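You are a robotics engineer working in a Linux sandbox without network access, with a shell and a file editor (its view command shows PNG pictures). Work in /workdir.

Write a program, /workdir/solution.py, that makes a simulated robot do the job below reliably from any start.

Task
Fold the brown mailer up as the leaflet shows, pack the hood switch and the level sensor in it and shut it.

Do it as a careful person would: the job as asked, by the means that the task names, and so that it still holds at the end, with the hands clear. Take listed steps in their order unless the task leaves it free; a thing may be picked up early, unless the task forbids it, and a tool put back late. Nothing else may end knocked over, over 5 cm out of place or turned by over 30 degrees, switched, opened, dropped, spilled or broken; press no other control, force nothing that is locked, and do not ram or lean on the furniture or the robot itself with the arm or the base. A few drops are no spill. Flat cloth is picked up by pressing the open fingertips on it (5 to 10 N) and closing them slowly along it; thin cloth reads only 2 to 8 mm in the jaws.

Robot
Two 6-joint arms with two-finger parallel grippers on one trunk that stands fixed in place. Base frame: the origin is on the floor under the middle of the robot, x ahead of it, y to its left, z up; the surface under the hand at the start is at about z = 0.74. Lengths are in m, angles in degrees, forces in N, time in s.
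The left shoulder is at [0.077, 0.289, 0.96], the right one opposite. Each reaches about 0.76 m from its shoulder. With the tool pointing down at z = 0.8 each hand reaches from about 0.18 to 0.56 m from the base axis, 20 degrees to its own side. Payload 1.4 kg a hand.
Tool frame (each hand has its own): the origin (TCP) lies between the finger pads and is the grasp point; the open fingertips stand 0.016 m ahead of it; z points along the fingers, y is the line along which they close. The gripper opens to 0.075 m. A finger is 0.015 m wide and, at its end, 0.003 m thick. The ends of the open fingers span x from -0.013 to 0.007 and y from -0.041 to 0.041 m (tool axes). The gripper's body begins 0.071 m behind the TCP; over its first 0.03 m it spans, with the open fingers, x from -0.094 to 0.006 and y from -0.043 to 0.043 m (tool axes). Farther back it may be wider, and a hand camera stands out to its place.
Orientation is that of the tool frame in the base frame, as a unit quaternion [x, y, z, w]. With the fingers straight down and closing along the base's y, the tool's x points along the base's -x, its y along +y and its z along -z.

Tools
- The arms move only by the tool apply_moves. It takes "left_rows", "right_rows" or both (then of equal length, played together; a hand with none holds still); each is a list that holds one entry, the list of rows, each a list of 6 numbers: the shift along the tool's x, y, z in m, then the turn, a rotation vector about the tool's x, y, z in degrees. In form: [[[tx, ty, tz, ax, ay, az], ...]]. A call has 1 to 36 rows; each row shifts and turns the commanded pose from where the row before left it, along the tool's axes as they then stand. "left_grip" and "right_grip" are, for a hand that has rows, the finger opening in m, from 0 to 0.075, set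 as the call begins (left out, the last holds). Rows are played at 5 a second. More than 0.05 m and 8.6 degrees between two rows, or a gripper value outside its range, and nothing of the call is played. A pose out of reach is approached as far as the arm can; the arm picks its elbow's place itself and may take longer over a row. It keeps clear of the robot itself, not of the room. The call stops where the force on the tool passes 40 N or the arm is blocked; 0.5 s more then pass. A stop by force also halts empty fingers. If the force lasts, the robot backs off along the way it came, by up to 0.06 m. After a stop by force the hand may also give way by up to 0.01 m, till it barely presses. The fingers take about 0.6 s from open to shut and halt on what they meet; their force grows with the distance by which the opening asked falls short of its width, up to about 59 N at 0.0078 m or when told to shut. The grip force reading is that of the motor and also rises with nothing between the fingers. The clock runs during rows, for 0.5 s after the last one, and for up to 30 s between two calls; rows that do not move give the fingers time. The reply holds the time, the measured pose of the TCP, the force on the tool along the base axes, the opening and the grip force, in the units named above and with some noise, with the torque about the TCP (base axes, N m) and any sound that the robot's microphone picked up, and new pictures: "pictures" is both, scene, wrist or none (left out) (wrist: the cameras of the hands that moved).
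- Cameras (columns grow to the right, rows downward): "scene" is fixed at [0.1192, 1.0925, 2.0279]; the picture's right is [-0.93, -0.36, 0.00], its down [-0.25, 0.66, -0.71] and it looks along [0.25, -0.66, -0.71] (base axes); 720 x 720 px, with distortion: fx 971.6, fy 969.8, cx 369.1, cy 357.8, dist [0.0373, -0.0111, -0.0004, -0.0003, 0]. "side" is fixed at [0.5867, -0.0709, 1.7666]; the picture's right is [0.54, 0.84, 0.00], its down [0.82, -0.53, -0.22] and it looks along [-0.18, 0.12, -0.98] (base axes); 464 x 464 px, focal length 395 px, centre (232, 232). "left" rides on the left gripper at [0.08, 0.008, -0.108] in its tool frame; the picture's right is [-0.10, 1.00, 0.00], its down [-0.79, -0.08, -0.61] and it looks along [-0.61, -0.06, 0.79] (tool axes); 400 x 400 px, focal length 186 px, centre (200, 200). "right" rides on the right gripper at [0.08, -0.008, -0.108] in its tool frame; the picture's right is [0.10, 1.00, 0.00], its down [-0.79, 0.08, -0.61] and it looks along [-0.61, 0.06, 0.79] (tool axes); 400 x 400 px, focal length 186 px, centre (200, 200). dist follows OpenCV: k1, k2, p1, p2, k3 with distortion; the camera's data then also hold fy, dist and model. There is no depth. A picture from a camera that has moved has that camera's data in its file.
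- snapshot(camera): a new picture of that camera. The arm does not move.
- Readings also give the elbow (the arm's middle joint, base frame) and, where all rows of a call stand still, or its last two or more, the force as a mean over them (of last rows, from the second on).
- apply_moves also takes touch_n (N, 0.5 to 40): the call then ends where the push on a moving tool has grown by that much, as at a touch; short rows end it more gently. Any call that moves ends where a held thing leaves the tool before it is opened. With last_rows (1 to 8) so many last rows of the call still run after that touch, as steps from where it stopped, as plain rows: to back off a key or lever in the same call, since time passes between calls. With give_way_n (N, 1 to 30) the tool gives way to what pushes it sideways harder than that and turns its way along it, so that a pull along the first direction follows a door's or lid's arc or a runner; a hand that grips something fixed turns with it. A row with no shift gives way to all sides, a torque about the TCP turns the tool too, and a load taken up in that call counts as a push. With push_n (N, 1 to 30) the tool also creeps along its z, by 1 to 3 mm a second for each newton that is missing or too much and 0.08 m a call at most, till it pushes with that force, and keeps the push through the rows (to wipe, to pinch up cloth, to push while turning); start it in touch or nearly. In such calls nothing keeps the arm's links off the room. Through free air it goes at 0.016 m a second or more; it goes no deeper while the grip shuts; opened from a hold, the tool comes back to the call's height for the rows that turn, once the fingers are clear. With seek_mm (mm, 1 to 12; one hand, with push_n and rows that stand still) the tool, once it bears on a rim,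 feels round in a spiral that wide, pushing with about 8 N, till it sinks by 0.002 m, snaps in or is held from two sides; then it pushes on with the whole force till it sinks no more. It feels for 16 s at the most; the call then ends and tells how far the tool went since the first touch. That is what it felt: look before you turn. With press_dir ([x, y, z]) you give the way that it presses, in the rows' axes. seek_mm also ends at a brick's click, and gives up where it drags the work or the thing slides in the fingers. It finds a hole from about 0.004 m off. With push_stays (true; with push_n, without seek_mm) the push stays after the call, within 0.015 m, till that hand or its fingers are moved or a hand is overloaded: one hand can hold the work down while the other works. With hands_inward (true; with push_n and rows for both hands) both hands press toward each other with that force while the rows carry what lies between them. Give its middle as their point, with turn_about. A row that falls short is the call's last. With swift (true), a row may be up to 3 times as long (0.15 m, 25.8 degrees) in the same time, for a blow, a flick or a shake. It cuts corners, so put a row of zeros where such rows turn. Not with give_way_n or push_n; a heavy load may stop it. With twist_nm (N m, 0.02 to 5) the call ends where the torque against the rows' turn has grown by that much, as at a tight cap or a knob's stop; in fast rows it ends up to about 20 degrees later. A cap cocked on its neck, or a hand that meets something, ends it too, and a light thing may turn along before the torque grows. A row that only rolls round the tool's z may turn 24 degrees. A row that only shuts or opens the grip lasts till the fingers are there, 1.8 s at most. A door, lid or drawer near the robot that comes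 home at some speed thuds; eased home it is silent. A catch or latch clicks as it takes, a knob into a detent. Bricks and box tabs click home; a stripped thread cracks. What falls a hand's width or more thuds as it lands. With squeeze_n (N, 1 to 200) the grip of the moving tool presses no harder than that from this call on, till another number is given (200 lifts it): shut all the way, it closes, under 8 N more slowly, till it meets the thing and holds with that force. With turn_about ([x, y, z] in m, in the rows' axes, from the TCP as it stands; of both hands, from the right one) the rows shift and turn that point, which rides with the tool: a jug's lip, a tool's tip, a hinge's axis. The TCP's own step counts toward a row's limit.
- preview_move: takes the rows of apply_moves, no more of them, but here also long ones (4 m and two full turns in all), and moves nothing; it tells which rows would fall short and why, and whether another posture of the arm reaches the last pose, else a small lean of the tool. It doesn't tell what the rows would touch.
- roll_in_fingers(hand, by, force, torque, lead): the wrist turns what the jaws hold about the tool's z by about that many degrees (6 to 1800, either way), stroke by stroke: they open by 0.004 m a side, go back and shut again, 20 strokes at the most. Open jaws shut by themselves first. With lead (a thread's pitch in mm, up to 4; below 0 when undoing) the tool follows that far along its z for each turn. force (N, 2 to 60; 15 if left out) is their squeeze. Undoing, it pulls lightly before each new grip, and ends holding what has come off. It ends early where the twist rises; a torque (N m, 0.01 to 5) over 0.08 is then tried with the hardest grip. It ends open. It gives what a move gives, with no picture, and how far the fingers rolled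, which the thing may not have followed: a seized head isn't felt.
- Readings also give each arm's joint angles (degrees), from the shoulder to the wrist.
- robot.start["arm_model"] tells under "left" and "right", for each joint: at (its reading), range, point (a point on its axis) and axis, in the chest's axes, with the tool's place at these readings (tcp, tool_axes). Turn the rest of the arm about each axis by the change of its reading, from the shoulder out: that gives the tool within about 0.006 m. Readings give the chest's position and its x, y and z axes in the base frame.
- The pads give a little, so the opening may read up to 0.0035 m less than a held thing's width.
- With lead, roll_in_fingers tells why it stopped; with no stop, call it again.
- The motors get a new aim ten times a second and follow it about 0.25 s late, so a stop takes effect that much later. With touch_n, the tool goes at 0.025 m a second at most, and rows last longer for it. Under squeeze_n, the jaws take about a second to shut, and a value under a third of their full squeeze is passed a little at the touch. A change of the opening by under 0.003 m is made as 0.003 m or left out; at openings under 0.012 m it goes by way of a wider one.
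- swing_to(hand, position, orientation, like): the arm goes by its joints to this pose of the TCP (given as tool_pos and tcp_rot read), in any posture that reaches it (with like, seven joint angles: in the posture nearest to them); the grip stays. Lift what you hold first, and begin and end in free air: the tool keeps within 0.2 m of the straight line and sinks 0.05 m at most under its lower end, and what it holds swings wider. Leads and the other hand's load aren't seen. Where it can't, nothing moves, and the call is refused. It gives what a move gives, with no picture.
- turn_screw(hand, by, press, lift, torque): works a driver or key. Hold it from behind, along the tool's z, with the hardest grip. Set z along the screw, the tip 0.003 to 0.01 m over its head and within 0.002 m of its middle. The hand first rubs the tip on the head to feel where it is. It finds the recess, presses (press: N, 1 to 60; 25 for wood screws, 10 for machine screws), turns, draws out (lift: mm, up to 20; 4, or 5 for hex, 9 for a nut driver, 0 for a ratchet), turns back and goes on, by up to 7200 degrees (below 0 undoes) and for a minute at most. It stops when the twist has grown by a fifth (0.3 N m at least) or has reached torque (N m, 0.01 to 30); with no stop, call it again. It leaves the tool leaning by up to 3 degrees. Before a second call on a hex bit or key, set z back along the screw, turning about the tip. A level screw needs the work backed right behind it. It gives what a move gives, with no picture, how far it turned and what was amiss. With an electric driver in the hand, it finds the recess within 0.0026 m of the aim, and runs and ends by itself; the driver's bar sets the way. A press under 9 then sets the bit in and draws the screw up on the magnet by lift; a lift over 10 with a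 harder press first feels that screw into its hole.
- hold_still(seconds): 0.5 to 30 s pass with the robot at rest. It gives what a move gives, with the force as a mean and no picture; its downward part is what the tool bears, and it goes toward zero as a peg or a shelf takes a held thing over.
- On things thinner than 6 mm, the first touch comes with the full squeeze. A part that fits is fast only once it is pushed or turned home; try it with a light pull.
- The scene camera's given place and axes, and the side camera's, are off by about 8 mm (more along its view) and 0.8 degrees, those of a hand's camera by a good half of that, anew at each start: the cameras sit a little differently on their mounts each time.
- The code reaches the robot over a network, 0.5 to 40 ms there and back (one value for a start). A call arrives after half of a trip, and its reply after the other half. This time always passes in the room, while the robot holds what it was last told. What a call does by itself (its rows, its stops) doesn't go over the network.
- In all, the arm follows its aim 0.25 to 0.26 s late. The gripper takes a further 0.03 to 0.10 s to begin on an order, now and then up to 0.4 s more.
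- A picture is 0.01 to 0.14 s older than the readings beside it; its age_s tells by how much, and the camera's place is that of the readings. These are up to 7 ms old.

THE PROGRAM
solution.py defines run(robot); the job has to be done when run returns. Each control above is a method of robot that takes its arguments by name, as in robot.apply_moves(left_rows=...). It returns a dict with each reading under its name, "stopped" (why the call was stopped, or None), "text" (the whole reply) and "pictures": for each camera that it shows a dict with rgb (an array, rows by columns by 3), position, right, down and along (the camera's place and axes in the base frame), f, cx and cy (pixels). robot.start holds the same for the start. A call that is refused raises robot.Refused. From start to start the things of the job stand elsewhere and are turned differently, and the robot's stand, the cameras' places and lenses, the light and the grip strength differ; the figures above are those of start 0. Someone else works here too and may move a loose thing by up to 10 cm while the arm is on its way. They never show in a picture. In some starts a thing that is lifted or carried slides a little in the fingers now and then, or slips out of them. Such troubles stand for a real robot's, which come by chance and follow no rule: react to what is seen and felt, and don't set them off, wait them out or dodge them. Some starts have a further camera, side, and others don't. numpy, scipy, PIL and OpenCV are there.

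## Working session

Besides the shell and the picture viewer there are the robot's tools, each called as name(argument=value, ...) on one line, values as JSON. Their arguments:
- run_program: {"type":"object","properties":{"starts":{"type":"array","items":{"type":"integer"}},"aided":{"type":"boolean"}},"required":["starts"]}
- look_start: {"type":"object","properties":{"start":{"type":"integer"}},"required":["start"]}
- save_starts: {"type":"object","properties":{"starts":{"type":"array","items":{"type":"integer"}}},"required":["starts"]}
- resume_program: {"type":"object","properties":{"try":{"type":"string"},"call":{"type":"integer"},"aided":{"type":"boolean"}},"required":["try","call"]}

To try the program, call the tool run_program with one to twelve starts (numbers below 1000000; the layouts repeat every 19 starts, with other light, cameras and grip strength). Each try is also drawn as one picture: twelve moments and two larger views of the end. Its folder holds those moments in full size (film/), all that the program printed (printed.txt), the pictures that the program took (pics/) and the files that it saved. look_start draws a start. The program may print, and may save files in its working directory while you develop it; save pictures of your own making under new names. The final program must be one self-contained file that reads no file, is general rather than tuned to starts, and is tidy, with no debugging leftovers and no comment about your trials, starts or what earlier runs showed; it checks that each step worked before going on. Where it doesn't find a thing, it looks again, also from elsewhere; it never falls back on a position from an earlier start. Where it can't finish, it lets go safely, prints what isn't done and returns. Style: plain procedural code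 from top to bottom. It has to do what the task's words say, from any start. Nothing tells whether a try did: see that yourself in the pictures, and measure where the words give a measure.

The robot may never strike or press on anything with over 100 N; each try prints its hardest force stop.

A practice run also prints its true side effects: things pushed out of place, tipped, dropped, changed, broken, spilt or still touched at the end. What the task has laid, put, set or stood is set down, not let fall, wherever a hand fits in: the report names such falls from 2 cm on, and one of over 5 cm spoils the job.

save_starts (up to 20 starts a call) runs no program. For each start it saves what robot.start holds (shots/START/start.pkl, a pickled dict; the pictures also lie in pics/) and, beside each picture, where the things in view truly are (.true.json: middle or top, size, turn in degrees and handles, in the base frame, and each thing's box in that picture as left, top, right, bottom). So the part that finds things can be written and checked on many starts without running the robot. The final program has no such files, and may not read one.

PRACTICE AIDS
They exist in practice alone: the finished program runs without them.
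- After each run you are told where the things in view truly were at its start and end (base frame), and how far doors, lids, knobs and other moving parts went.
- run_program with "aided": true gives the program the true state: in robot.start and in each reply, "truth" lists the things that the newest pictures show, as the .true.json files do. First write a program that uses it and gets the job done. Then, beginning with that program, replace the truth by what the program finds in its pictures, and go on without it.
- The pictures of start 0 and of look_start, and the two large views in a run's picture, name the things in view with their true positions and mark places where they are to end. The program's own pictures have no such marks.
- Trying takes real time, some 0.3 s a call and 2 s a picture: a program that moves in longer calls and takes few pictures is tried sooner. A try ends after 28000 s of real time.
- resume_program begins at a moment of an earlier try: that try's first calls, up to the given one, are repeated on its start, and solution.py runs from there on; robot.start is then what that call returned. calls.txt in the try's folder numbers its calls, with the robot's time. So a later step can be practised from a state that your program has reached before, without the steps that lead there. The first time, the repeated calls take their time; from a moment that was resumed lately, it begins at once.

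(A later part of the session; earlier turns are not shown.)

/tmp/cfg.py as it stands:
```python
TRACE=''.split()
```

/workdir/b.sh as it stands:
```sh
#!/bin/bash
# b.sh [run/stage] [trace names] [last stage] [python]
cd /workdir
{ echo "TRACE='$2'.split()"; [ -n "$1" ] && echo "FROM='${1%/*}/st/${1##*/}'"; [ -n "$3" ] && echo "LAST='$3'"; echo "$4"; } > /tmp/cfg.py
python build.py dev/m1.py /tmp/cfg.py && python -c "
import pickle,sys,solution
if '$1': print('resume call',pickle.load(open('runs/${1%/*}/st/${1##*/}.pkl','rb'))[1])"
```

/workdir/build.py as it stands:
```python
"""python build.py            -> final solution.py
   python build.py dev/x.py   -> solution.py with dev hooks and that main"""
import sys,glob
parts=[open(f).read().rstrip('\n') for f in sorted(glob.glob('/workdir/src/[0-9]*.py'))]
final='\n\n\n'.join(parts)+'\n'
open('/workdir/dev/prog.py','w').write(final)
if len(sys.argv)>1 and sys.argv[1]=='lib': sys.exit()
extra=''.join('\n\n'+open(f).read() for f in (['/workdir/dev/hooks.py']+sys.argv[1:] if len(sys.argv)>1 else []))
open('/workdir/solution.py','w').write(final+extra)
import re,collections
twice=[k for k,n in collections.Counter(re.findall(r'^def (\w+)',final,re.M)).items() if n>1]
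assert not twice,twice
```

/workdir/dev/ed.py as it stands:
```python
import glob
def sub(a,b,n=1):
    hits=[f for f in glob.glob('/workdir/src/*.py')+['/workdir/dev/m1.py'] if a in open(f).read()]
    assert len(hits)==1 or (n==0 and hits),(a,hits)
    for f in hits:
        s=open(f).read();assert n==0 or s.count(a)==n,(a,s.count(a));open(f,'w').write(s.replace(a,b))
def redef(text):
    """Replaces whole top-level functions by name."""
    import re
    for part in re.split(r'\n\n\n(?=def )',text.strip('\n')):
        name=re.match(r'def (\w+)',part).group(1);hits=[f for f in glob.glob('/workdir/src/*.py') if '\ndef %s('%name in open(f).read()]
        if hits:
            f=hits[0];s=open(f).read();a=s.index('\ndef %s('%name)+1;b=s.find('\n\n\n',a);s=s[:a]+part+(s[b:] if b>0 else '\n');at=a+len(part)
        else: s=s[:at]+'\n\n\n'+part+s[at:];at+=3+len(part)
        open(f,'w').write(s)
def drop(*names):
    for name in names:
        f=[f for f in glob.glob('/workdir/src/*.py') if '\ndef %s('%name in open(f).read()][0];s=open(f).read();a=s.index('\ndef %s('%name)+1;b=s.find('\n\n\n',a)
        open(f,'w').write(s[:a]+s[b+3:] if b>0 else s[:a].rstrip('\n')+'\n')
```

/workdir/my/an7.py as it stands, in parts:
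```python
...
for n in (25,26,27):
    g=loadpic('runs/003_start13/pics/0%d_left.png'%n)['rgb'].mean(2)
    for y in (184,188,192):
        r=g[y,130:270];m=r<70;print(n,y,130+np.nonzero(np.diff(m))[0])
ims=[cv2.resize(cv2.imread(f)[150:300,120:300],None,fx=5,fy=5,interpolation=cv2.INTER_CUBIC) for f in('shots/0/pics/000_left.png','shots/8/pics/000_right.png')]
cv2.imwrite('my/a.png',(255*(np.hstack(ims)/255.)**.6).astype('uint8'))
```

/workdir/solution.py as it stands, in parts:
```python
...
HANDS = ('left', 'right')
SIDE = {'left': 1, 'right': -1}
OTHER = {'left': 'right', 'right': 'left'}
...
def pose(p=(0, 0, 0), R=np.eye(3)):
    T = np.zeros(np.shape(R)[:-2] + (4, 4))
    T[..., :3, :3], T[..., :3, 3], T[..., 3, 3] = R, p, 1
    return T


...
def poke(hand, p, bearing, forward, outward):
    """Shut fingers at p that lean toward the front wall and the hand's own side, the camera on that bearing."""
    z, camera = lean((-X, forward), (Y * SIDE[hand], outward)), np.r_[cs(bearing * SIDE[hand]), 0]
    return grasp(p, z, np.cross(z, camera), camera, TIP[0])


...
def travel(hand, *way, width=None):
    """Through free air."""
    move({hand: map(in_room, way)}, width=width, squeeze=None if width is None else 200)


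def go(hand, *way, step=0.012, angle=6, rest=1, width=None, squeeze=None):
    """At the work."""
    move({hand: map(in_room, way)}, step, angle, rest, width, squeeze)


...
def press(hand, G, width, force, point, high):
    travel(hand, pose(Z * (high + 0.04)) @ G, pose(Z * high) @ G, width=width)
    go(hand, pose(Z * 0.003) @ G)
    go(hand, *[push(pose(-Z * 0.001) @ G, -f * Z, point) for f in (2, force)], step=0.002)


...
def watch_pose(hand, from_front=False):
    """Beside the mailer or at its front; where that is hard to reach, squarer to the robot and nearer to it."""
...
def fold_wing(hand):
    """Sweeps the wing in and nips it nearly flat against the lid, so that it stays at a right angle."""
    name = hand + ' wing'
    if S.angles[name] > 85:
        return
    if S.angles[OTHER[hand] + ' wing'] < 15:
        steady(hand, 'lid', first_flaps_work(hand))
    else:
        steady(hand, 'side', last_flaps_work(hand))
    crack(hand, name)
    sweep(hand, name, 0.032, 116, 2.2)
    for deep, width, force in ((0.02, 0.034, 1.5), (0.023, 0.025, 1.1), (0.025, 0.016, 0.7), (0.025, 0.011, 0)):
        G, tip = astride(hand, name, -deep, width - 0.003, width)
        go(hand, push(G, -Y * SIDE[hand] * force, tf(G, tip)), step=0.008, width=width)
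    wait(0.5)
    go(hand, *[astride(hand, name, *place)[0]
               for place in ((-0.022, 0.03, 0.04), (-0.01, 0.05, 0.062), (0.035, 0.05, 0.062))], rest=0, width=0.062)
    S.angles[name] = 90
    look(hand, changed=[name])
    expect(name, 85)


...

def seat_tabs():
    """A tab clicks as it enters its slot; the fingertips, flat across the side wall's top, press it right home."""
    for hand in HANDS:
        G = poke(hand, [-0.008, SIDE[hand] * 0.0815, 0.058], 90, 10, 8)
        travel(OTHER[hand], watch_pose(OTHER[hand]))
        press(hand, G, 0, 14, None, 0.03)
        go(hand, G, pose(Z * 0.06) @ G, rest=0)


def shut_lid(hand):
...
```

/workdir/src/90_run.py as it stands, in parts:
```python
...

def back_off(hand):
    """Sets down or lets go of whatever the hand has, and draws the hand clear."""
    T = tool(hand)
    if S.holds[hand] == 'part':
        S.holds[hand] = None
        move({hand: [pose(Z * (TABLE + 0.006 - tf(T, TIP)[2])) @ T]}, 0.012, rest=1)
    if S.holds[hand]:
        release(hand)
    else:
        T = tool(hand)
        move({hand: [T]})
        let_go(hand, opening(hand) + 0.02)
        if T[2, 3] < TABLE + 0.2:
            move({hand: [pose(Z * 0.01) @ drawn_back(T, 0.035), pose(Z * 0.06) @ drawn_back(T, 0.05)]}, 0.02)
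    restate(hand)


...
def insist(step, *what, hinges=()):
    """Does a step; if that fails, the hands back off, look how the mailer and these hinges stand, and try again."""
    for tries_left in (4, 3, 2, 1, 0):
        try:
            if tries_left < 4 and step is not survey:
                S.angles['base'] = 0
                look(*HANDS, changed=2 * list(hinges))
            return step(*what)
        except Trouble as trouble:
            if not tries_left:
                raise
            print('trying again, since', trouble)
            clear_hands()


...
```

```bash
cd /workdir && ls runs/128_start180/pics | grep png | awk -F_ '$1>130 && $1<290' | sed 's/_left.png/l/;s/_right.png/r/' | tr '\n' ' '; grep -n swing runs/128_start180/calls.txt | head; cat dev/hooks.py | head -70
```

```text
131l 132r 134l 135r 147l 148r 150l 151r 164l 165r 168l 169r 181l 184l 185r 198l 200l 201r 203l 204r 212l 213r 215l 216r 230l 232l 233r 237l 238r 246l 248l 249r 257l 259l 260r 265l 266r 274l 275r 283r 285l 286r 88:88 127.0 s swing_to
92:92 131.5 s swing_to
117:117 175.1 s swing_to
121:121 179.5 s swing_to
# ================================================================ development hooks
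import pickle,os,time
D=SimpleNamespace(n=0,truth={},views=0,log=[],dry=False)
TRUE={'front':'front wall','back':'back wall','lid':'lid','tuck':'tuck flap'}
CENTRE={'base':(0,0),'front':(-76.3,0),'back':(76.7,0),'lid':(151.4,0),'tuck':(222.8,0)}
for _h,_s in SIDE.items():
    TRUE.update({_h+' front ear':_h+' front ear',_h+' back ear':_h+' back ear',_h+' wing':_h+' lid wing',_h+' outer':_h+' outer wall',_h+' top':_h+' wall top',_h+' inner':_h+' inner wall'})
    CENTRE.update({_h+' front ear':(-75,106.1*_s),_h+' back ear':(75,106.1*_s),_h+' outer':(0,116*_s),_h+' top':(0,146.8*_s),_h+' inner':(0,176.8*_s),_h+' wing':(151.8,96.6*_s)})
def learn(r):
    if 'truth' in r and r['truth']: D.truth.update({t['name'].replace('brown mailer ',''):dict(t,n=D.n) for t in r['truth']})
class Proxy:
    def __init__(s,robot): s._r=robot;s.start=robot.start;s.Refused=robot.Refused;learn(robot.start)
    def __getattr__(s,k):
        f=getattr(s._r,k)
        def call(**kw):
            try: r=f(**kw)
            finally: D.n+=1
            learn(r)
            if r.get('stopped') and 'left the tool' not in r['stopped']: print('#%d STOP'%D.n,r['stopped'][:110])
            if 'out of reach' in r['text']: print('#%d SHORT'%D.n,[l[:260] for l in r['text'].split('\n') if 'out of reach' in l],r['left_joint angles'],r['right_joint angles'])
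            return r
        return call
def short(k): return ''.join(w[0] for w in k.split()) if ' ' in k else {'front':'F','back':'B'}.get(k,k)
def truth_state(truth=None):
    truth=truth or D.truth;n=max(t['n'] for k,t in truth.items() if k in TRUE.values());A={k:truth[v]['now'] for k,v in TRUE.items() if v in truth};P=[];Q=[]
    A['base']=truth['brown mailer'].get('tilt',0) if truth.get('brown mailer',{}).get('n')==n else 0
    for k,v in dict(TRUE,base='brown mailer').items():
        if v in truth and truth[v]['n']==n: P.append(tf(panel(k,A),np.r_[CENTRE[k],1.4]/1000)[:2]);Q.append(truth[v]['centre'][:2])
    P=np.array(P);Q=np.array(Q);p=P-P.mean(0);q=Q-Q.mean(0)
    a=np.degrees(np.arctan2((p[:,0]*q[:,1]-p[:,1]*q[:,0]).sum(),(p*q).sum()))
    return on_table(*(Q.mean(0)-turn(Z,a)[:2,:2]@P.mean(0)),a),A
_snap=snap
def snap(camera):
    v=_snap(camera)
    if not D.dry:
        os.makedirs('v',exist_ok=True);v.n=D.n
        d=dict(vars(v),truth=dict(D.truth),S={k:getattr(S,k,None) for k in('offset','mount','stand','seat','errors','M','angles','brown','fixed')});d['rgb']=cv2.imencode('.png',v.rgb)[1]
        pickle.dump(d,open('v/%04d.pkl'%D.n,'wb'))
    return v
def checkpoint(name):
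    if D.dry: return
    os.makedirs('st',exist_ok=True);d={k:v for k,v in vars(S).items() if k!='robot'};d['reply']={k:v for k,v in S.reply.items() if k not in('pictures','truth')}
    pickle.dump((d,D.n,D.truth),open('st/%s.pkl'%name,'wb'))
def restore(robot,f):
    d,D.n,D.truth=pickle.load(open('/workdir/runs/'+f,'rb'));vars(S).update(d);S.robot=Proxy(robot)
_print=print
def print(*a,**k):
    if D.dry or not hasattr(S,'robot'): return _print(*a,**k)
    with open('log.txt','a') as f: _print(*a,file=f,**k)
```

```bash
cd /workdir && ls runs/128_start180/pics | grep png | awk -F_ '$1>60 && $1<140' | sed 's/_left.png/l/;s/_right.png/r/' | tr '\n' ' '; cat src/60_walls.py
```

```text
064l 065r 067l 068r 071l 072r 074l 075r 077l 078r 081l 082r 097l 098r 100l 101r 113l 114r 116l 117r 131l 132r 134l 135r # ---------------------------------------------------------------- the back and the front wall

KEEP = 0.61


def tipped(a):
    return about(*HINGES['base'], a)


def ear_lifter(side, a):
    """One fingertip on the back wall and one beyond its ear, turned about the first; and that point."""
    out = Y * SIDE[side]
    p = X * 0.073 + out * 0.078 + Z * 0.002
    return about(p, np.cross(out, Z), a) @ grasp(p + out * 0.027, lean((-X, 8)), out, -X, 0.004), p


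def wall_lifter(hand, a):
    """One fingertip on the side wall and one behind the raised ear, turned about the back wall's hinge."""
    out = Y * SIDE[hand]
    hinge = HINGES['back'][0] + out * 0.0992
    return about(hinge, -Y, a - 1.5) @ grasp(hinge + [0.0275, 0, 0.0006], lean((out, 8)), X, out, 0.0048), hinge


def ear_grasp(hand, wall, a, ear):
    away, out, name = PANELS[wall][1], Y * SIDE[hand], '%s %s ear' % (hand, wall)
    G = grasp(away * 0.069 + out * 0.117 + Z * MID, -away - 1.3 * out, Z, out)
    return panel(name, {wall: a, name: ear}) @ G


def ear_give(a):
    """The ear is bent outward as its wall goes over, which keeps the hand off the side wall."""
    return np.interp(a, [88, 120, 145, 153], [0, -12, -21, -32])


def bend_work(hand):
    G = ear_grasp(hand, 'back', 42, 26)
    return ([(hand, G), (hand, pose(Z * 0.03) @ drawn_back(G, 0.05)), (hand, ear_grasp(hand, 'back', 155, -30))]
            + holding(OTHER[hand]))


def back_work(hand):
    """Levering the wall turns the blank a little."""
    return ([(OTHER[hand], ear_lifter(hand, a)[0]) for a in (0, 38)]
            + [(hand, wall_lifter(hand, a)[0]) for a in (0, 48)]
            + [(who, pose(R=turn(Z, -3 * SIDE[hand])) @ G) for who, G in bend_work(hand)])


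def front_work(hand):
    return ([(OTHER[hand], tipped(a) @ lid_grasp(OTHER[hand], 85)) for a in (0, 30)]
            + [(hand, tipped(b) @ ear_grasp(hand, 'front', a - b, ear_give(a)))
               for a, b in ((48, 30), (70, 0), (155, 0))])


def lift_ear(side):
    """Catches the edge of the flat back ear with the far hand and bends it up a little."""
    hand, out = OTHER[side], Y * SIDE[side]
    G, p = ear_lifter(side, -2)

    def lifting(a):
        return push(ear_lifter(side, a)[0], -24 * Z - 5 * out, p, np.cross(out, Z) * np.clip(a / 100, 0, 0.1))

    press(hand, G, 0.066, 24, p, 0.02)
    go(hand, lifting(-2), rest=5, width=0.02, squeeze=11)
    go(hand, *map(lifting, np.linspace(3, 36, 8)), angle=1.8, rest=0)
    let_go(hand, opening(hand) + 0.016)
    go(hand, pose(Z * 0.015 + out * 0.004) @ ear_lifter(side, 29)[0], pose(Z * 0.06) @ ear_lifter(side, 12)[0],
       step=0.025, rest=0)
    S.angles[side + ' back ear'] = 14


def lift_back(hand):
    """Levers the back wall through the first stiffness of its crease, by the rear edge of the raised ear."""
    G, hinge = wall_lifter(hand, 0)

    def lifting(a, torque):
        return push(wall_lifter(hand, a)[0], -10 * Z, hinge, -Y * torque)

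    press(hand, G, 0.069, 4, hinge, 0.035)
    grip(hand, 0.02, 4, 25)
    go(hand, *[lifting(a, min(0.38, a * 0.032)) for a in range(0, 49, 6)], angle=3.1, rest=0)
    wait(4)
    go(hand, lifting(25, 0), angle=4)
    let_go(hand, 0.06)
    go(hand, drawn_back(local(hand), 0.05), step=0.025, rest=0)
    S.angles['back'] = 22


def pinch_ear(hand, wall, start, ear, tilt, width):
    """Takes the ear by its faces, the hand turned as if the wall and the ear had risen to these angles."""
    G = tipped(tilt) @ ear_grasp(hand, wall, start - tilt, ear)
    now = tipped(tilt) @ ear_grasp(hand, wall, S.angles[wall], S.angles['%s %s ear' % (hand, wall)])
    G[:3, 3] += (tf(now, TIP) - tf(G, TIP)) * (1 if tilt else 0.5)
    travel(hand, pose(Z * 0.03) @ drawn_back(G, 0.05), drawn_back(G, 0.04), width=width)
    go(hand, G)
    pinch(hand, wall + ' ear')
    S.angles['%s %s ear' % (hand, wall)] = ear


def bend(hand, wall, start, tilt, top=151):
    """Bends the wall by its ear far past upright, since the card springs back, and eases it back again."""
    name, away = '%s %s ear' % (hand, wall), PANELS[wall][1]
    first, ear, rest = S.angles[wall], S.angles[name], KEEP * (top - 10)
    hinge, axis = HINGES[wall][0] + Y * SIDE[hand] * 0.085, HINGES[wall][1]

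    def bent(a, ear, tilt, torque):
        down = 7 * min(1, torque / 0.3) * (1 - tilt / 45) + max(0, torque - 0.38) * 25
        return push(tipped(tilt) @ ear_grasp(hand, wall, a - tilt, ear), -down * Z, hinge, axis * torque)

    def need(a):
        return np.clip(0.03 * (a - first), 0, 0.38) + np.interp(a, [134, 146], [0, 0.2])

    def rising(a):
        return bent(a, ear_give(a) + np.interp(a, [start, max(100, start + 5)], [ear, 0]),
                    np.interp(a, [start, start + 22], [tilt, 0]), need(a))

    go(hand, *map(rising, np.linspace(start, top, 28)), step=0.025, rest=3)
    aim = top
    for _ in range(3):
        face = local(hand)[:3, 1] * ear_grasp(hand, wall, 0, 0)[2, 1]
        short = top - np.degrees(np.arctan2(-face @ away, face[2])) % 360
        if short < 1:
            break
        aim += min(short, 5)
        go(hand, rising(aim), rest=3)
    wait(5)
    go(hand, *[bent(a, min(-8, ear_give(a)), 0, need(top) * (a - rest) / (top - rest))
               for a in np.linspace(top, rest, 9)[1:]], step=0.025, angle=8)
    let_go(hand, 0.028)
    go(hand, drawn_back(local(hand), 0.04), pose(Z * 0.03) @ drawn_back(local(hand), 0.08), step=0.025, rest=0)
    S.angles.update({wall: rest, name: -5, '%s %s ear' % (OTHER[hand], wall): -11})


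def raise_back(hand):
    ear = hand + ' back ear'
    if S.angles['back'] < 12:
        slide(back_work(hand), 6)
        if S.angles[ear] < 10:
            park(hand)
            lift_ear(hand)
            travel(OTHER[hand], watch_pose(OTHER[hand]))
            look(*HANDS, changed=[ear])
            expect(ear, 7)
        lift_back(hand)
        look(hand, changed=['back'])
        expect('back', 12)
    if S.angles['back'] < 70:
        if min(ease(who, S.M @ G) for who, G in bend_work(hand)) < 4:
            slide(bend_work(hand), 5)
        start = max(42, S.angles['back'])
        pinch_ear(hand, 'back', start, np.interp(start, [42, 70], [26, 10]), 0, 0.04)
        bend(hand, 'back', start, 0)
        S.angles[hand + ' wing'] = -24
        look(hand, changed=['back', hand + ' wing'])
        expect('back', 70)


def raise_front(hand):
    """The hand on the lid tips the mailer, so that the other can take the flat front wall by an ear."""
    holder, back, tilt = OTHER[hand], S.angles['back'], 0

    def tipping(a):
        return push(tipped(a) @ lid_grasp(holder, back), -3 * Z, X * 0.049)

    if S.angles['front'] > 70:
        return
    steady(hand, 'lid', front_work(hand), 8)
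    if S.angles['front'] < 30:
        go(holder, *map(tipping, (0, 10, 20, 30)), step=0.025, angle=5)
        S.angles.update(base=22, back=back - 7)
        look(changed=['base'])
        expect('base', 12)
        tilt = S.angles['base']
    start = max(48, S.angles['front'])
    pinch_ear(hand, 'front', start, 0, tilt, 0.05)
    go(holder, *[tipping(a) for a in (20, 10) if tilt], lid_borne(holder, 14, back + 2), step=0.025)
    S.angles.update(base=0, back=back + 5)
    bend(hand, 'front', start, tilt)
    look(hand, changed=['front'])
    expect('front', 70)
```

```bash
cd /workdir && sed -n '/^TRACE=.*split/,$p' runs/126_start142/solution.py; PYTHONPATH=dev python - <<'E'
from ed import *
sub("(0.025, 0.016, 0.7), (0.025, 0.011, 0)):","(0.025, 0.016, 0.7), (0.026, 0.009, 0)):")
redef('''def seat_tabs():
    """A tab clicks as it enters its slot; the fingertips press each wall's top, and then the lid, right home."""
    for hand in HANDS:
        travel(OTHER[hand], watch_pose(OTHER[hand]))
        for u, v in ((-0.008, 0.0815), (-0.034, 0.03)):
            G = poke(hand, [u, SIDE[hand] * v, 0.058], 90, 10, 8)
            press(hand, G, 0, 14, None, 0.03)
            go(hand, G, pose(Z * 0.06) @ G, rest=0)
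''')
sub('''    for tries_left in (4, 3, 2, 1, 0):
        try:
            if tries_left < 4 and step is not survey:''','''    for attempt in range(ATTEMPTS):
        try:
            if attempt and step is not survey:''')
sub("            if not tries_left:\n","            if attempt == ATTEMPTS - 1:\n")
sub('''def back_off(hand):''','''ATTEMPTS = 7


def back_off(hand):''')
E
head -12 src/90_run.py
```

```text
TRACE='seat_tab'.split()

def displace(hand,spot):
    if D.dry or getattr(D,'moved',0): return
    D.moved=1;print('DISPLACE',spot)
    for h in HANDS: release(h)
    look(*HANDS);hold_lid(hand);G=lid_grasp(hand,91);t=on_table(*spot)
    move({hand:[pose(Z*.002)@tool(hand),t@pose(Z*.002)@G,t@G]},.015,4,1);S.M=t;release(hand);look(*HANDS)
def x0(): return D.robot.start['truth'][[t['name'] for t in D.robot.start['truth']].index('brown mailer')]['centre'][0]
BEFORE['tuckl']=lambda: abs(x0()-.463)<.001 and displace('left',(.406,-.19,7))
BEFORE['tuckr']=lambda: abs(x0()-.463)<.001 and displace('right',(.406,.19,-7))
BEFORE['packh']=lambda: abs(x0()-.26)<.001 and displace('left',(.32,.02,5))

# ---------------------------------------------------------------- the job

ATTEMPTS = 7


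def back_off(hand):
    """Sets down or lets go of whatever the hand has, and draws the hand clear."""
    T = tool(hand)
    if S.holds[hand] == 'part':
        S.holds[hand] = None
        move({hand: [pose(Z * (TABLE + 0.006 - tf(T, TIP)[2])) @ T]}, 0.012, rest=1)
    if S.holds[hand]:
```

```bash
cd /workdir && ./b.sh "" "seat_tabs press_home lift_ear fold_wing" "" "$(sed -n '/^def displace/,$p' runs/126_start142/solution.py | sed '$d' | grep -v "BEFORE\['packh")
BEFORE['packh']=lambda: (abs(x0()-.26)<.001 and displace('left',(.32,.02,5))) or (abs(x0()-.397)<.001 and displace('left',(.5,.08,-8)))" && tail -5 solution.py && python dev/dry.py 12 2>&1 | tail -2 | cut -c1-600
```

```text
    move({hand:[pose(Z*.002)@tool(hand),t@pose(Z*.002)@G,t@G]},.015,4,1);S.M=t;release(hand);look(*HANDS)
def x0(): return D.robot.start['truth'][[t['name'] for t in D.robot.start['truth']].index('brown mailer')]['centre'][0]
BEFORE['tuckl']=lambda: abs(x0()-.463)<.001 and displace('left',(.406,-.19,7))
BEFORE['tuckr']=lambda: abs(x0()-.463)<.001 and displace('right',(.406,.19,-7))
BEFORE['packh']=lambda: (abs(x0()-.26)<.001 and displace('left',(.32,.02,5))) or (abs(x0()-.397)<.001 and displace('left',(.5,.08,-8)))
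The mailer is folded, packed and shut.
733s out:drag[26, 53, 25, 224, 133] backr:views_of[15, 52, 23, 254, 192] packl:put_in[18, 81, 31, 226, 110] wingl:views_of[26, 3, 106, 340, 93] wingl:steady[25, 3, 142, 455, 177] wingl:crack[26, 3, 101, 278, 138] wingl:sweep[20, 3, 127, 417, 99] wingl:stroke[25, 3, 93, 406, 118] wingl:fold_wing[24, 3, 88, 392, 122] lidl:views_of[23, 73, 27, 267, 105]
```

run_program(starts=[164,166,168,169,180], aided=true)

```text
start 164: the program ran to its end; ended at 880 s after 626 calls; force stops 0; side effects: none; picture: runs/129_start164/film.png
truly, at the start (base frame, m): brown mailer middle [0.28, 0.053, 0.741], turned -72.0 degrees; hood switch middle [0.344, 0.392, 0.748], turned -66.0 degrees; brown mailer inside top [0.284, 0.054, 0.743], turned -72.0 degrees; level sensor middle [0.397, -0.223, 0.748], turned -98.0 degrees; brown mailer right wall top middle [0.326, -0.087, 0.741], turned to -0.0 degrees (shut 90.0, open 0.0); brown mailer right inner wall middle [0.335, -0.115, 0.741], turned to -0.0 degrees (shut 90.0, open 0.0); brown mailer right outer wall middle [0.317, -0.057, 0.741], turned to -0.0 degrees (shut 90.0, open 0.0); brown mailer left back ear middle [0.319, 0.177, 0.741], turned to 0.0 degrees (shut 90.0, open 0.0); brown mailer right front ear middle [0.242, -0.071, 0.741], turned to -0.0 degrees (shut 90.0, open 0.0); brown mailer left inner wall middle [0.225, 0.221, 0.741], turned to -0.0 degrees (shut 90.0, open 0.0); brown mailer left wall top middle [0.235, 0.193, 0.741], turned to -0.0 degrees (shut 90.0, open 0.0); brown mailer right back ear middle [0.385, -0.025, 0.741], turned to 0.0 degrees (shut 90.0, open 0.0); brown mailer left lid wing middle [0.394, 0.192, 0.741], turned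 to 0.0 degrees (shut 90.0, open 0.0); brown mailer left outer wall middle [0.244, 0.163, 0.741], turned to -0.0 degrees (shut 90.0, open 0.0); brown mailer front wall middle [0.208, 0.029, 0.741], turned to 0.0 degrees (shut 90.0, open 0.0); brown mailer right lid wing middle [0.455, 0.008, 0.741], turned to 0.0 degrees (shut 90.0, open 0.0)
truly, at the end (base frame, m): brown mailer middle [0.398, -0.04, 0.741], turned -79.0 degrees; hood switch middle [0.395, 0.0, 0.751], turned 12.0 degrees; level sensor middle [0.401, -0.064, 0.751], turned -139.0 degrees; brown mailer right wall top middle [0.414, -0.123, 0.796], turned to 94.6 degrees (shut 90.0, open 0.0); brown mailer left wall top middle [0.382, 0.044, 0.797], turned to 89.5 degrees (shut 90.0, open 0.0); brown mailer right outer wall middle [0.415, -0.127, 0.769], turned to 89.5 degrees (shut 90.0, open 0.0); brown mailer right front ear middle [0.386, -0.129, 0.768], turned to 89.4 degrees (shut 90.0, open 0.0); brown mailer left outer wall middle [0.381, 0.047, 0.769], turned to 89.5 degrees (shut 90.0, open 0.0); brown mailer right lid wing middle [0.413, -0.114, 0.774], turned to 95.0 degrees (shut 90.0, open 0.0); brown mailer left front ear middle [0.354, 0.038, 0.768], turned to 89.4 degrees (shut 90.0, open 0.0); brown mailer right inner wall middle [0.413, -0.12, 0.769], turned to 84.6 degrees (shut 90.0, open 0.0); brown mailer left lid wing middle [0.384, 0.035, 0.774], turned to 92.8 degrees (shut 90.0, open 0.0); brown mailer left inner wall middle [0.382, 0.04, 0.77], turned to 89.7 degrees (shut 90.0, open 0.0); brown mailer right back ear middle [0.441, -0.118, 0.767], turned to 89.6 degrees (shut 90.0, open 0.0); brown mailer left back ear middle [0.408, 0.049, 0.767], turned to 89.4 degrees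 (shut 90.0, open 0.0); brown mailer lid middle [0.398, -0.04, 0.794], turned to 91.5 degrees (shut 90.0, open 0.0)
truly, parts that move: brown mailer right wall top turns from 90 (shut) to 0 (open) degrees: -0 at the start, -0 to 98.2 on the way, 94.6 at the end; brown mailer right inner wall turns from 90 (shut) to 0 (open) degrees: -0 at the start, -0 to 111.2 on the way, 84.6 at the end; brown mailer right outer wall turns from 90 (shut) to 0 (open) degrees: -0 at the start, -0 to 90.5 on the way, 89.5 at the end; brown mailer left back ear turns from 90 (shut) to 0 (open) degrees: 0 at the start, -31.4 to 169.9 on the way, 89.4 at the end; brown mailer right front ear turns from 90 (shut) to 0 (open) degrees: -0 at the start, -29.5 to 144.4 on the way, 89.4 at the end; brown mailer left inner wall turns from 90 (shut) to 0 (open) degrees: -0 at the start, -0 to 111.7 on the way, 89.7 at the end; brown mailer left wall top turns from 90 (shut) to 0 (open) degrees: -0 at the start, -0 to 98.1 on the way, 89.5 at the end; brown mailer right back ear turns from 90 (shut) to 0 (open) degrees: 0 at the start, -26.9 to 172 on the way, 89.6 at the end
The mailer is folded, packed and shut.

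start 166: the program ran to its end; ended at 519 s after 314 calls; force stops 0; side effects: none; picture: runs/129_start166/film.png
truly, at the start (base frame, m): brown mailer middle [0.397, 0.078, 0.741], turned -122.0 degrees; hood switch middle [0.502, 0.39, 0.748], turned -83.0 degrees; brown mailer inside top [0.4, 0.076, 0.743], turned -122.0 degrees; level sensor middle [0.457, -0.229, 0.748], turned -83.0 degrees; brown mailer left front ear middle [0.389, 0.208, 0.741], turned to -0.0 degrees (shut 90.0, open 0.0); brown mailer left wall top middle [0.474, 0.203, 0.741], turned to -0.0 degrees (shut 90.0, open 0.0); brown mailer left inner wall middle [0.49, 0.229, 0.741], turned to -0.0 degrees (shut 90.0, open 0.0); brown mailer left outer wall middle [0.458, 0.177, 0.741], turned to -0.0 degrees (shut 90.0, open 0.0); brown mailer front wall middle [0.332, 0.118, 0.741], turned to 0.0 degrees (shut 90.0, open 0.0); brown mailer left back ear middle [0.517, 0.129, 0.741], turned to 0.0 degrees (shut 90.0, open 0.0); brown mailer back wall middle [0.462, 0.038, 0.741], turned to -0.0 degrees (shut 90.0, open 0.0); brown mailer right front ear middle [0.277, 0.028, 0.741], turned to -0.0 degrees (shut 90.0, open 0.0); brown mailer left lid wing middle [0.577, 0.081, 0.741], turned to 0.0 degrees (shut 90.0, open 0.0); brown mailer right outer wall middle [0.336, -0.02, 0.741], turned to -0.0 degrees (shut 90.0, open 0.0); brown mailer lid middle [0.526, -0.001, 0.741], turned to -0.0 degrees (shut 90.0, open 0.0); brown mailer right wall top middle [0.32, -0.047, 0.741], turned to -0.0 degrees (shut 90.0, open 0.0)
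truly, at the end (base frame, m): brown mailer middle [0.478, 0.09, 0.741], turned -78.0 degrees; hood switch middle [0.411, 0.449, 0.748], turned -7.0 degrees; brown mailer inside top [0.482, 0.091, 0.743], turned -78.0 degrees; level sensor middle [0.468, -0.447, 0.748], turned -120.0 degrees; brown mailer right lid wing middle [0.549, 0.007, 0.844], turned to -10.6 degrees (shut 90.0, open 0.0); brown mailer right wall top middle [0.496, 0.007, 0.797], turned to 84.2 degrees (shut 90.0, open 0.0); brown mailer tuck flap middle [0.526, 0.1, 0.915], turned to -0.0 degrees (shut 90.0, open 0.0); brown mailer left lid wing middle [0.505, 0.195, 0.844], turned to 0.5 degrees (shut 90.0, open 0.0); brown mailer right front ear middle [0.468, 0.001, 0.768], turned to 89.4 degrees (shut 90.0, open 0.0); brown mailer left wall top middle [0.46, 0.173, 0.797], turned to 88.9 degrees (shut 90.0, open 0.0); brown mailer right outer wall middle [0.497, 0.003, 0.769], turned to 89.5 degrees (shut 90.0, open 0.0); brown mailer right inner wall middle [0.495, 0.01, 0.771], turned to 95.0 degrees (shut 90.0, open 0.0); brown mailer left front ear middle [0.433, 0.167, 0.768], turned to 89.4 degrees (shut 90.0, open 0.0); brown mailer left outer wall middle [0.459, 0.177, 0.769], turned to 89.5 degrees (shut 90.0, open 0.0); brown mailer right back ear middle [0.523, 0.013, 0.767], turned to 89.4 degrees (shut 90.0, open 0.0); brown mailer lid middle [0.526, 0.1, 0.844], turned to -0.7 degrees (shut 90.0, open 0.0)
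truly, parts that move: brown mailer left front ear turns from 90 (shut) to 0 (open) degrees: -0 at the start, -26.7 to 151.1 on the way, 89.4 at the end; brown mailer left wall top turns from 90 (shut) to 0 (open) degrees: -0 at the start, -0 to 98.4 on the way, 88.9 at the end; brown mailer left inner wall turns from 90 (shut) to 0 (open) degrees: -0 at the start, -0 to 111.9 on the way, 90.8 at the end; brown mailer left outer wall turns from 90 (shut) to 0 (open) degrees: -0 at the start, -0 to 90.5 on the way, 89.5 at the end; brown mailer front wall turns from 90 (shut) to 0 (open) degrees: 0 at the start, 0 to 92.9 on the way, 89.4 at the end; brown mailer left back ear turns from 90 (shut) to 0 (open) degrees: 0 at the start, -29 to 168.3 on the way, 89.4 at the end; brown mailer back wall turns from 90 (shut) to 0 (open) degrees: -0 at the start, -0 to 147.2 on the way, 90.5 at the end; brown mailer right front ear turns from 90 (shut) to 0 (open) degrees: -0 at the start, -28.5 to 152.4 on the way, 89.4 at the end
Not done: packing the hood switch, packing the level sensor, shutting the mailer, since the left hand cannot reach a pose.

start 168: the program ran to its end; ended at 865 s after 635 calls; force stops 0; side effects: none; picture: runs/129_start168/film.png
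truly, at the start (base frame, m): brown mailer middle [0.26, 0.023, 0.741], turned -101.0 degrees; hood switch middle [0.403, 0.282, 0.748], turned -93.0 degrees; brown mailer inside top [0.264, 0.023, 0.743], turned -101.0 degrees; level sensor middle [0.275, -0.333, 0.748], turned -116.0 degrees; brown mailer left outer wall middle [0.282, 0.137, 0.741], turned to -0.0 degrees (shut 90.0, open 0.0); brown mailer left back ear middle [0.353, 0.114, 0.741], turned to 0.0 degrees (shut 90.0, open 0.0); brown mailer left wall top middle [0.287, 0.168, 0.741], turned to -0.0 degrees (shut 90.0, open 0.0); brown mailer left inner wall middle [0.293, 0.197, 0.741], turned to -0.0 degrees (shut 90.0, open 0.0); brown mailer left front ear middle [0.206, 0.142, 0.741], turned to -0.0 degrees (shut 90.0, open 0.0); brown mailer back wall middle [0.335, 0.009, 0.741], turned to -0.0 degrees (shut 90.0, open 0.0); brown mailer left lid wing middle [0.427, 0.09, 0.741], turned to 0.0 degrees (shut 90.0, open 0.0); brown mailer right back ear middle [0.314, -0.095, 0.741], turned to 0.0 degrees (shut 90.0, open 0.0); brown mailer right wall top middle [0.233, -0.121, 0.741], turned to -0.0 degrees (shut 90.0, open 0.0); brown mailer right inner wall middle [0.227, -0.15, 0.741], turned to -0.0 degrees (shut 90.0, open 0.0); brown mailer right outer wall middle [0.238, -0.09, 0.741], turned to -0.0 degrees (shut 90.0, open 0.0); brown mailer front wall middle [0.185, 0.038, 0.741], turned to 0.0 degrees (shut 90.0, open 0.0)
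truly, at the end (base frame, m): brown mailer middle [0.393, 0.052, 0.741], turned -103.0 degrees; hood switch middle [0.397, 0.082, 0.751], turned 169.0 degrees; brown mailer inside top [0.397, 0.052, 0.743], turned -103.0 degrees; brown mailer left wall top middle [0.412, 0.136, 0.796], turned to 94.0 degrees (shut 90.0, open 0.0); brown mailer right wall top middle [0.374, -0.031, 0.797], turned to 86.4 degrees (shut 90.0, open 0.0); brown mailer left outer wall middle [0.413, 0.139, 0.769], turned to 89.5 degrees (shut 90.0, open 0.0); brown mailer left front ear middle [0.385, 0.142, 0.768], turned to 89.5 degrees (shut 90.0, open 0.0); brown mailer left lid wing middle [0.411, 0.126, 0.774], turned to 93.0 degrees (shut 90.0, open 0.0); brown mailer left inner wall middle [0.411, 0.132, 0.769], turned to 85.2 degrees (shut 90.0, open 0.0); brown mailer right outer wall middle [0.373, -0.034, 0.769], turned to 89.5 degrees (shut 90.0, open 0.0); brown mailer right front ear middle [0.346, -0.024, 0.768], turned to 89.4 degrees (shut 90.0, open 0.0); brown mailer right lid wing middle [0.377, -0.022, 0.774], turned to 93.1 degrees (shut 90.0, open 0.0); brown mailer right inner wall middle [0.375, -0.027, 0.77], turned to 92.8 degrees (shut 90.0, open 0.0); brown mailer left back ear middle [0.439, 0.129, 0.767], turned to 89.8 degrees (shut 90.0, open 0.0); brown mailer right back ear middle [0.401, -0.036, 0.767], turned to 89.8 degrees (shut 90.0, open 0.0); brown mailer lid middle [0.393, 0.052, 0.794], turned to 91.5 degrees (shut 90.0, open 0.0)
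truly, parts that move: brown mailer left outer wall turns from 90 (shut) to 0 (open) degrees: -0 at the start, -0 to 90.5 on the way, 89.5 at the end; brown mailer left back ear turns from 90 (shut) to 0 (open) degrees: 0 at the start, -31.9 to 172 on the way, 89.8 at the end; brown mailer left wall top turns from 90 (shut) to 0 (open) degrees: -0 at the start, -0 to 94.2 on the way, 94 at the end; brown mailer left inner wall turns from 90 (shut) to 0 (open) degrees: -0 at the start, -0 to 108.3 on the way, 85.2 at the end; brown mailer left front ear turns from 90 (shut) to 0 (open) degrees: -0 at the start, -27.8 to 164.2 on the way, 89.5 at the end; brown mailer back wall turns from 90 (shut) to 0 (open) degrees: -0 at the start, -0 to 148 on the way, 91.3 at the end; brown mailer left lid wing turns from 90 (shut) to 0 (open) degrees: 0 at the start, -1.6 to 169.7 on the way, 93 at the end; brown mailer right back ear turns from 90 (shut) to 0 (open) degrees: 0 at the start, -27.8 to 172 on the way, 89.8 at the end
The mailer is folded, packed and shut.

start 169: the program ran to its end; ended at 832 s after 611 calls; force stops 0; side effects: none; picture: runs/129_start169/film.png
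truly, at the start (base frame, m): brown mailer middle [0.246, 0.059, 0.741], turned -80.0 degrees; hood switch middle [0.269, 0.34, 0.748], turned -92.0 degrees; brown mailer inside top [0.25, 0.059, 0.743], turned -80.0 degrees; level sensor middle [0.395, -0.221, 0.748], turned -101.0 degrees; brown mailer right outer wall middle [0.266, -0.056, 0.741], turned to -0.0 degrees (shut 90.0, open 0.0); brown mailer right wall top middle [0.271, -0.086, 0.741], turned to -0.0 degrees (shut 90.0, open 0.0); brown mailer right back ear middle [0.338, -0.033, 0.741], turned to 0.0 degrees (shut 90.0, open 0.0); brown mailer right front ear middle [0.19, -0.059, 0.741], turned to -0.0 degrees (shut 90.0, open 0.0); brown mailer right inner wall middle [0.277, -0.116, 0.741], turned to -0.0 degrees (shut 90.0, open 0.0); brown mailer left lid wing middle [0.379, 0.18, 0.741], turned to 0.0 degrees (shut 90.0, open 0.0); brown mailer left back ear middle [0.302, 0.176, 0.741], turned to 0.0 degrees (shut 90.0, open 0.0); brown mailer back wall middle [0.322, 0.072, 0.741], turned to -0.0 degrees (shut 90.0, open 0.0); brown mailer front wall middle [0.171, 0.045, 0.741], turned to 0.0 degrees (shut 90.0, open 0.0); brown mailer left inner wall middle [0.216, 0.233, 0.741], turned to -0.0 degrees (shut 90.0, open 0.0); brown mailer right lid wing middle [0.412, -0.011, 0.741], turned to 0.0 degrees (shut 90.0, open 0.0); brown mailer left wall top middle [0.221, 0.203, 0.741], turned to -0.0 degrees (shut 90.0, open 0.0)
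truly, at the end (base frame, m): brown mailer middle [0.41, -0.063, 0.741], turned -93.0 degrees; hood switch middle [0.396, -0.031, 0.751], turned 177.0 degrees; level sensor middle [0.394, -0.094, 0.751], turned -34.0 degrees; brown mailer right wall top middle [0.406, -0.148, 0.797], turned to 90.4 degrees (shut 90.0, open 0.0); brown mailer left wall top middle [0.414, 0.022, 0.796], turned to 93.2 degrees (shut 90.0, open 0.0); brown mailer right outer wall middle [0.406, -0.152, 0.769], turned to 89.5 degrees (shut 90.0, open 0.0); brown mailer right front ear middle [0.378, -0.147, 0.768], turned to 89.4 degrees (shut 90.0, open 0.0); brown mailer right inner wall middle [0.406, -0.144, 0.77], turned to 88.8 degrees (shut 90.0, open 0.0); brown mailer left outer wall middle [0.414, 0.025, 0.769], turned to 89.5 degrees (shut 90.0, open 0.0); brown mailer left front ear middle [0.385, 0.023, 0.768], turned to 89.4 degrees (shut 90.0, open 0.0); brown mailer left lid wing middle [0.414, 0.013, 0.774], turned to 91.3 degrees (shut 90.0, open 0.0); brown mailer left inner wall middle [0.413, 0.018, 0.769], turned to 86.0 degrees (shut 90.0, open 0.0); brown mailer left back ear middle [0.441, 0.021, 0.767], turned to 89.7 degrees (shut 90.0, open 0.0); brown mailer lid middle [0.41, -0.063, 0.794], turned to 91.5 degrees (shut 90.0, open 0.0); brown mailer front wall middle [0.36, -0.061, 0.769], turned to 89.2 degrees (shut 90.0, open 0.0); mailer leaflet middle [0.616, 0.159, 0.873], turned -70.0 degrees
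truly, parts that move: brown mailer right outer wall turns from 90 (shut) to 0 (open) degrees: -0 at the start, -0 to 90.5 on the way, 89.5 at the end; brown mailer right wall top turns from 90 (shut) to 0 (open) degrees: -0 at the start, -0 to 98 on the way, 90.4 at the end; brown mailer right back ear turns from 90 (shut) to 0 (open) degrees: 0 at the start, -30.7 to 169.8 on the way, 89.4 at the end; brown mailer right front ear turns from 90 (shut) to 0 (open) degrees: -0 at the start, -27 to 160 on the way, 89.4 at the end; brown mailer right inner wall turns from 90 (shut) to 0 (open) degrees: -0 at the start, -0 to 108.6 on the way, 88.8 at the end; brown mailer left lid wing turns from 90 (shut) to 0 (open) degrees: 0 at the start, -28.3 to 170.3 on the way, 91.3 at the end; brown mailer left back ear turns from 90 (shut) to 0 (open) degrees: 0 at the start, -28.3 to 171 on the way, 89.7 at the end; brown mailer back wall turns from 90 (shut) to 0 (open) degrees: -0 at the start, -0 to 147.5 on the way, 91.3 at the end
The mailer is folded, packed and shut.

start 180: the program ran to its end; ended at 968 s after 700 calls; force stops 0; side effects: none; picture: runs/129_start180/film.png
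truly, at the start (base frame, m): brown mailer middle [0.463, -0.087, 0.741], turned -104.0 degrees; hood switch middle [0.57, 0.149, 0.748], turned -113.0 degrees; brown mailer inside top [0.467, -0.088, 0.743], turned -104.0 degrees; level sensor middle [0.437, -0.504, 0.748], turned -78.0 degrees; brown mailer right front ear middle [0.365, -0.172, 0.741], turned to -0.0 degrees (shut 90.0, open 0.0); brown mailer right inner wall middle [0.421, -0.259, 0.741], turned to -0.0 degrees (shut 90.0, open 0.0); brown mailer right wall top middle [0.428, -0.23, 0.741], turned to -0.0 degrees (shut 90.0, open 0.0); brown mailer right outer wall middle [0.436, -0.2, 0.741], turned to -0.0 degrees (shut 90.0, open 0.0); brown mailer front wall middle [0.389, -0.069, 0.741], turned to 0.0 degrees (shut 90.0, open 0.0); brown mailer right back ear middle [0.511, -0.208, 0.741], turned to 0.0 degrees (shut 90.0, open 0.0); brown mailer back wall middle [0.537, -0.105, 0.741], turned to -0.0 degrees (shut 90.0, open 0.0); brown mailer right lid wing middle [0.588, -0.216, 0.741], turned to 0.0 degrees (shut 90.0, open 0.0); brown mailer left front ear middle [0.415, 0.034, 0.741], turned to -0.0 degrees (shut 90.0, open 0.0); brown mailer lid middle [0.61, -0.122, 0.741], turned to -0.0 degrees (shut 90.0, open 0.0); brown mailer left outer wall middle [0.49, 0.026, 0.741], turned to -0.0 degrees (shut 90.0, open 0.0); brown mailer left back ear middle [0.56, -0.001, 0.741], turned to 0.0 degrees (shut 90.0, open 0.0)
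truly, at the end (base frame, m): brown mailer middle [0.399, 0.039, 0.741], turned -103.0 degrees; brown mailer inside top [0.403, 0.038, 0.743], turned -103.0 degrees; level sensor middle [0.388, 0.009, 0.751], turned 15.0 degrees; brown mailer left wall top middle [0.418, 0.122, 0.796], turned to 94.0 degrees (shut 90.0, open 0.0); brown mailer right wall top middle [0.38, -0.044, 0.797], turned to 89.8 degrees (shut 90.0, open 0.0); brown mailer left outer wall middle [0.419, 0.126, 0.769], turned to 89.5 degrees (shut 90.0, open 0.0); brown mailer left front ear middle [0.39, 0.129, 0.768], turned to 89.4 degrees (shut 90.0, open 0.0); brown mailer left lid wing middle [0.417, 0.113, 0.774], turned to 92.5 degrees (shut 90.0, open 0.0); brown mailer right outer wall middle [0.379, -0.047, 0.769], turned to 89.5 degrees (shut 90.0, open 0.0); brown mailer left inner wall middle [0.417, 0.119, 0.769], turned to 85.3 degrees (shut 90.0, open 0.0); brown mailer right front ear middle [0.352, -0.037, 0.768], turned to 89.4 degrees (shut 90.0, open 0.0); brown mailer right lid wing middle [0.383, -0.036, 0.774], turned to 90.9 degrees (shut 90.0, open 0.0); brown mailer right inner wall middle [0.381, -0.04, 0.77], turned to 89.5 degrees (shut 90.0, open 0.0); brown mailer left back ear middle [0.444, 0.116, 0.767], turned to 89.4 degrees (shut 90.0, open 0.0); brown mailer right back ear middle [0.406, -0.049, 0.767], turned to 90.0 degrees (shut 90.0, open 0.0); brown mailer lid middle [0.399, 0.039, 0.794], turned to 91.5 degrees (shut 90.0, open 0.0)
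truly, parts that move: brown mailer right front ear turns from 90 (shut) to 0 (open) degrees: -0 at the start, -27.6 to 157.4 on the way, 89.4 at the end; brown mailer right inner wall turns from 90 (shut) to 0 (open) degrees: -0 at the start, -0 to 111.2 on the way, 89.5 at the end; brown mailer right wall top turns from 90 (shut) to 0 (open) degrees: -0 at the start, -0 to 98.2 on the way, 89.8 at the end; brown mailer right outer wall turns from 90 (shut) to 0 (open) degrees: -0 at the start, -0 to 90.5 on the way, 89.5 at the end; brown mailer front wall turns from 90 (shut) to 0 (open) degrees: 0 at the start, 0 to 92.9 on the way, 89.2 at the end; brown mailer right back ear turns from 90 (shut) to 0 (open) degrees: 0 at the start, -28.2 to 172 on the way, 90 at the end; brown mailer back wall turns from 90 (shut) to 0 (open) degrees: -0 at the start, -0 to 147.1 on the way, 91.3 at the end; brown mailer right lid wing turns from 90 (shut) to 0 (open) degrees: 0 at the start, -1.4 to 167.1 on the way, 90.9 at the end
trying again, since the hinge "left back ear" stands at only -0 degrees
The mailer is folded, packed and shut.
```

```bash
cd /workdir && for s in 166 168 180; do echo == $s; grep -v "^  " runs/129_start$s/log.txt | grep -A7 DISPLACE | cut -c1-110; done; grep -h "^#[0-9]* [0-9]*s \(lid,\)\?[lr]w" runs/129_*/log.txt | awk '{n=$3; sub(/.*,/,"",n); for(i=1;i<=NF;i++) if($i ~ "^"n"=") printf "%s ",$i}'; echo; tail -32 runs/129_start169/log.txt | cut -c1-110 | grep "=\|^#"; sed -n '/^-- back/,/^-- front/p' runs/129_start180/log.txt | cut -c1-130;  sed -n '/^-- back/,/^-- front/p' runs/129_start168/log.txt | cut -c1-130 | head -10
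```

```text
== 166
DISPLACE (0.5, 0.08, -8)
#299 497s  0.83 [410 72 3] e[-2 2 0.1] rfe=89/90 rbe=89/89 ro=90/90 rt=84/90 ri=95/89
the left hand is hindered: the left hand cannot reach a pose
the left hand is hindered: the left hand cannot reach a pose
Not done: packing the hood switch, packing the level sensor, shutting the mailer, since the left hand cannot r
== 168
DISPLACE (0.32, 0.02, 5)
#300 492s  0.81 [386 112 3] e[-1 -6 -0.1] lt=85/90 li=94/89 rfe=89/90 rbe=89/89 ro=90/89 rt=86/90 ri=93/89
#310 504s  0.84 [319 31 6] e[-2 -6 -0.3] lt=85/90 li=94/89 rt=86/90
#320 516s  0.82 [390 5 1] e[-1 -5 -0.3] lt=85/90 li=94/89 rt=86/90
#329 535s  0.80 [390 5 1] e[-2 -4 0.4] lt=85/90 li=94/89 rt=86/90
#333 540s  0.80 [390 5 1] e[-1 -4 0.1] lt=85/90 li=94/89 rt=86/90
#339 552s  0.90 [390 5 1] e[-1 -7 -0.9] lt=85/90 li=94/89 rt=86/90
labels 211 0.033
== 180
DISPLACE (0.406, -0.19, 7)
#403 665s  0.79 [423 -57 -3] e[-1 1 -0.0]
#413 678s  0.81 [404 -190 7] e[-2 0 0.2]
#416 679s  0.83 [404 -190 7] e[-2 1 0.2]
#426 692s  0.83 [396 -1 0] e[-1 1 0.0]
#434 702s  0.78 [424 -3 8] e[-2 1 -0.4]
#446 719s tuck 0.78 [422 -2 8] e[0 1 -0.2] tuck=25/24
#461 740s tuck 0.77 [421 -3 8] e[-0 2 -0.3] tuck=56/53

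#516 715s rw 0.82 [408 -56 -3] e[-0 0 0.3] tuck=55/59
#522 724s  0.80 [408 -56 -3] e[1 1 0.2]
#537 747s lid 0.84 [408 -56 -3] e[1 -1 0.2] lid=24/24 lt=94/90 li=85/89
  #551 r [5 12 73] [-43 12 66] L39 w48.5/4 F -5 -3 6  lid=70 tuck=112
  #553 r [5 11 64] [-55 11 62] L37 w60.5/2 F -4 -2 4  lid=82 tuck=97
  #555 r [6 11 57] [-54 11 64] L39 w60.4/0 F -7 -3 8  lid=92 tuck=88
#569 791s lid 0.82 [409 -63 -3] e[1 -0 0.3] lid=91/86
#611 832s lid 0.80 [410 -63 -3] e[1 0 0.1] lid=92/85
-- backl 69
  #72 r [64 78 19] [62 144 16] L8 w65.7/0 F -1 1 2 
  #74 r [72 69 4] [72 135 1] L8 w65.7/0 F 0 0 4 
  #76 r [70 70 -1] [70 136 -4] L8 w65.5/0 F -2 -5 27 
  #78 r [70 68 -1] [70 127 -4] L8 w58.9/14 F 5 7 20 
  #80 r [66 66 -1] [67 82 8] L32 w18.7/0 F 4 4 19 
  #82 r [72 69 4] [73 97 23] L35 w34.5/0 F -1 0 2 
  #84 r [74 96 69] [74 130 77] L17 w34.8/0 F -10 -7 1 
#91 122s lbe 0.97 [354 -86 -2] e[-1 0 -0.1]
trying again, since the hinge "left back ear" stands at only -0 degrees
#105 138s B,lbe,B,lbe 0.97 [354 -86 -2] e[-0 0 -0.1]
  #108 r [70 73 20] [69 139 18] L8 w65.8/0 F 0 -1 3 
  #110 r [72 69 3] [72 135 -1] L8 w65.8/0 F 2 3 4 
  #112 r [70 70 0] [70 136 -2] L8 w65.5/0 F 5 3 20 
  #114 r [69 71 -2] [68 126 -6] L7 w55.4/10 F 0 2 24 
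  #116 r [67 78 -2] [68 114 23] L36 w43.3/7 F 5 10 17  lbe=41
  #118 r [73 83 4] [72 129 39] L38 w58.9/0 F 0 0 4  lbe=16
  #120 r [79 91 67] [78 148 82] L17 w59.2/0 F -9 -7 1 
#127 172s lbe 0.97 [354 -88 -2] e[-1 1 0.0]
#141 200s B 0.93 [351 -85 -5] e[-0 1 -0.1]
#155 233s B,lw 0.86 [354 -92 -5] e[-0 1 -0.2] lbe=-6/-6 lw=-17/-17 rbe=-12/-13
-- frontl 155
-- backr 66
  #69 l [66 -145 18] [68 -80 21] L8 w65.8/0 F 0 0 1 
  #71 l [72 -144 2] [73 -78 5] L8 w65.8/0 F -1 -1 3 
  #73 l [73 -147 0] [73 -81 1] L9 w65.8/0 F -1 0 22 
  #75 l [73 -134 -2] [73 -79 1] L8 w55.4/8 F -5 0 25 
  #77 l [71 -122 23] [71 -87 0] L35 w41.3/4 F 3 -9 16  rbe=39
  #79 l [75 -138 38] [76 -92 4] L38 w57.0/0 F -1 1 2  rbe=16
  #81 l [76 -153 79] [77 -98 65] L17 w57.3/0 F -7 8 1 
#88 116s rbe 0.99 [297 86 3] e[-1 -5 -0.3]
#102 143s B 0.95 [292 84 6] e[-0 -5 -0.3] B=23/21
```

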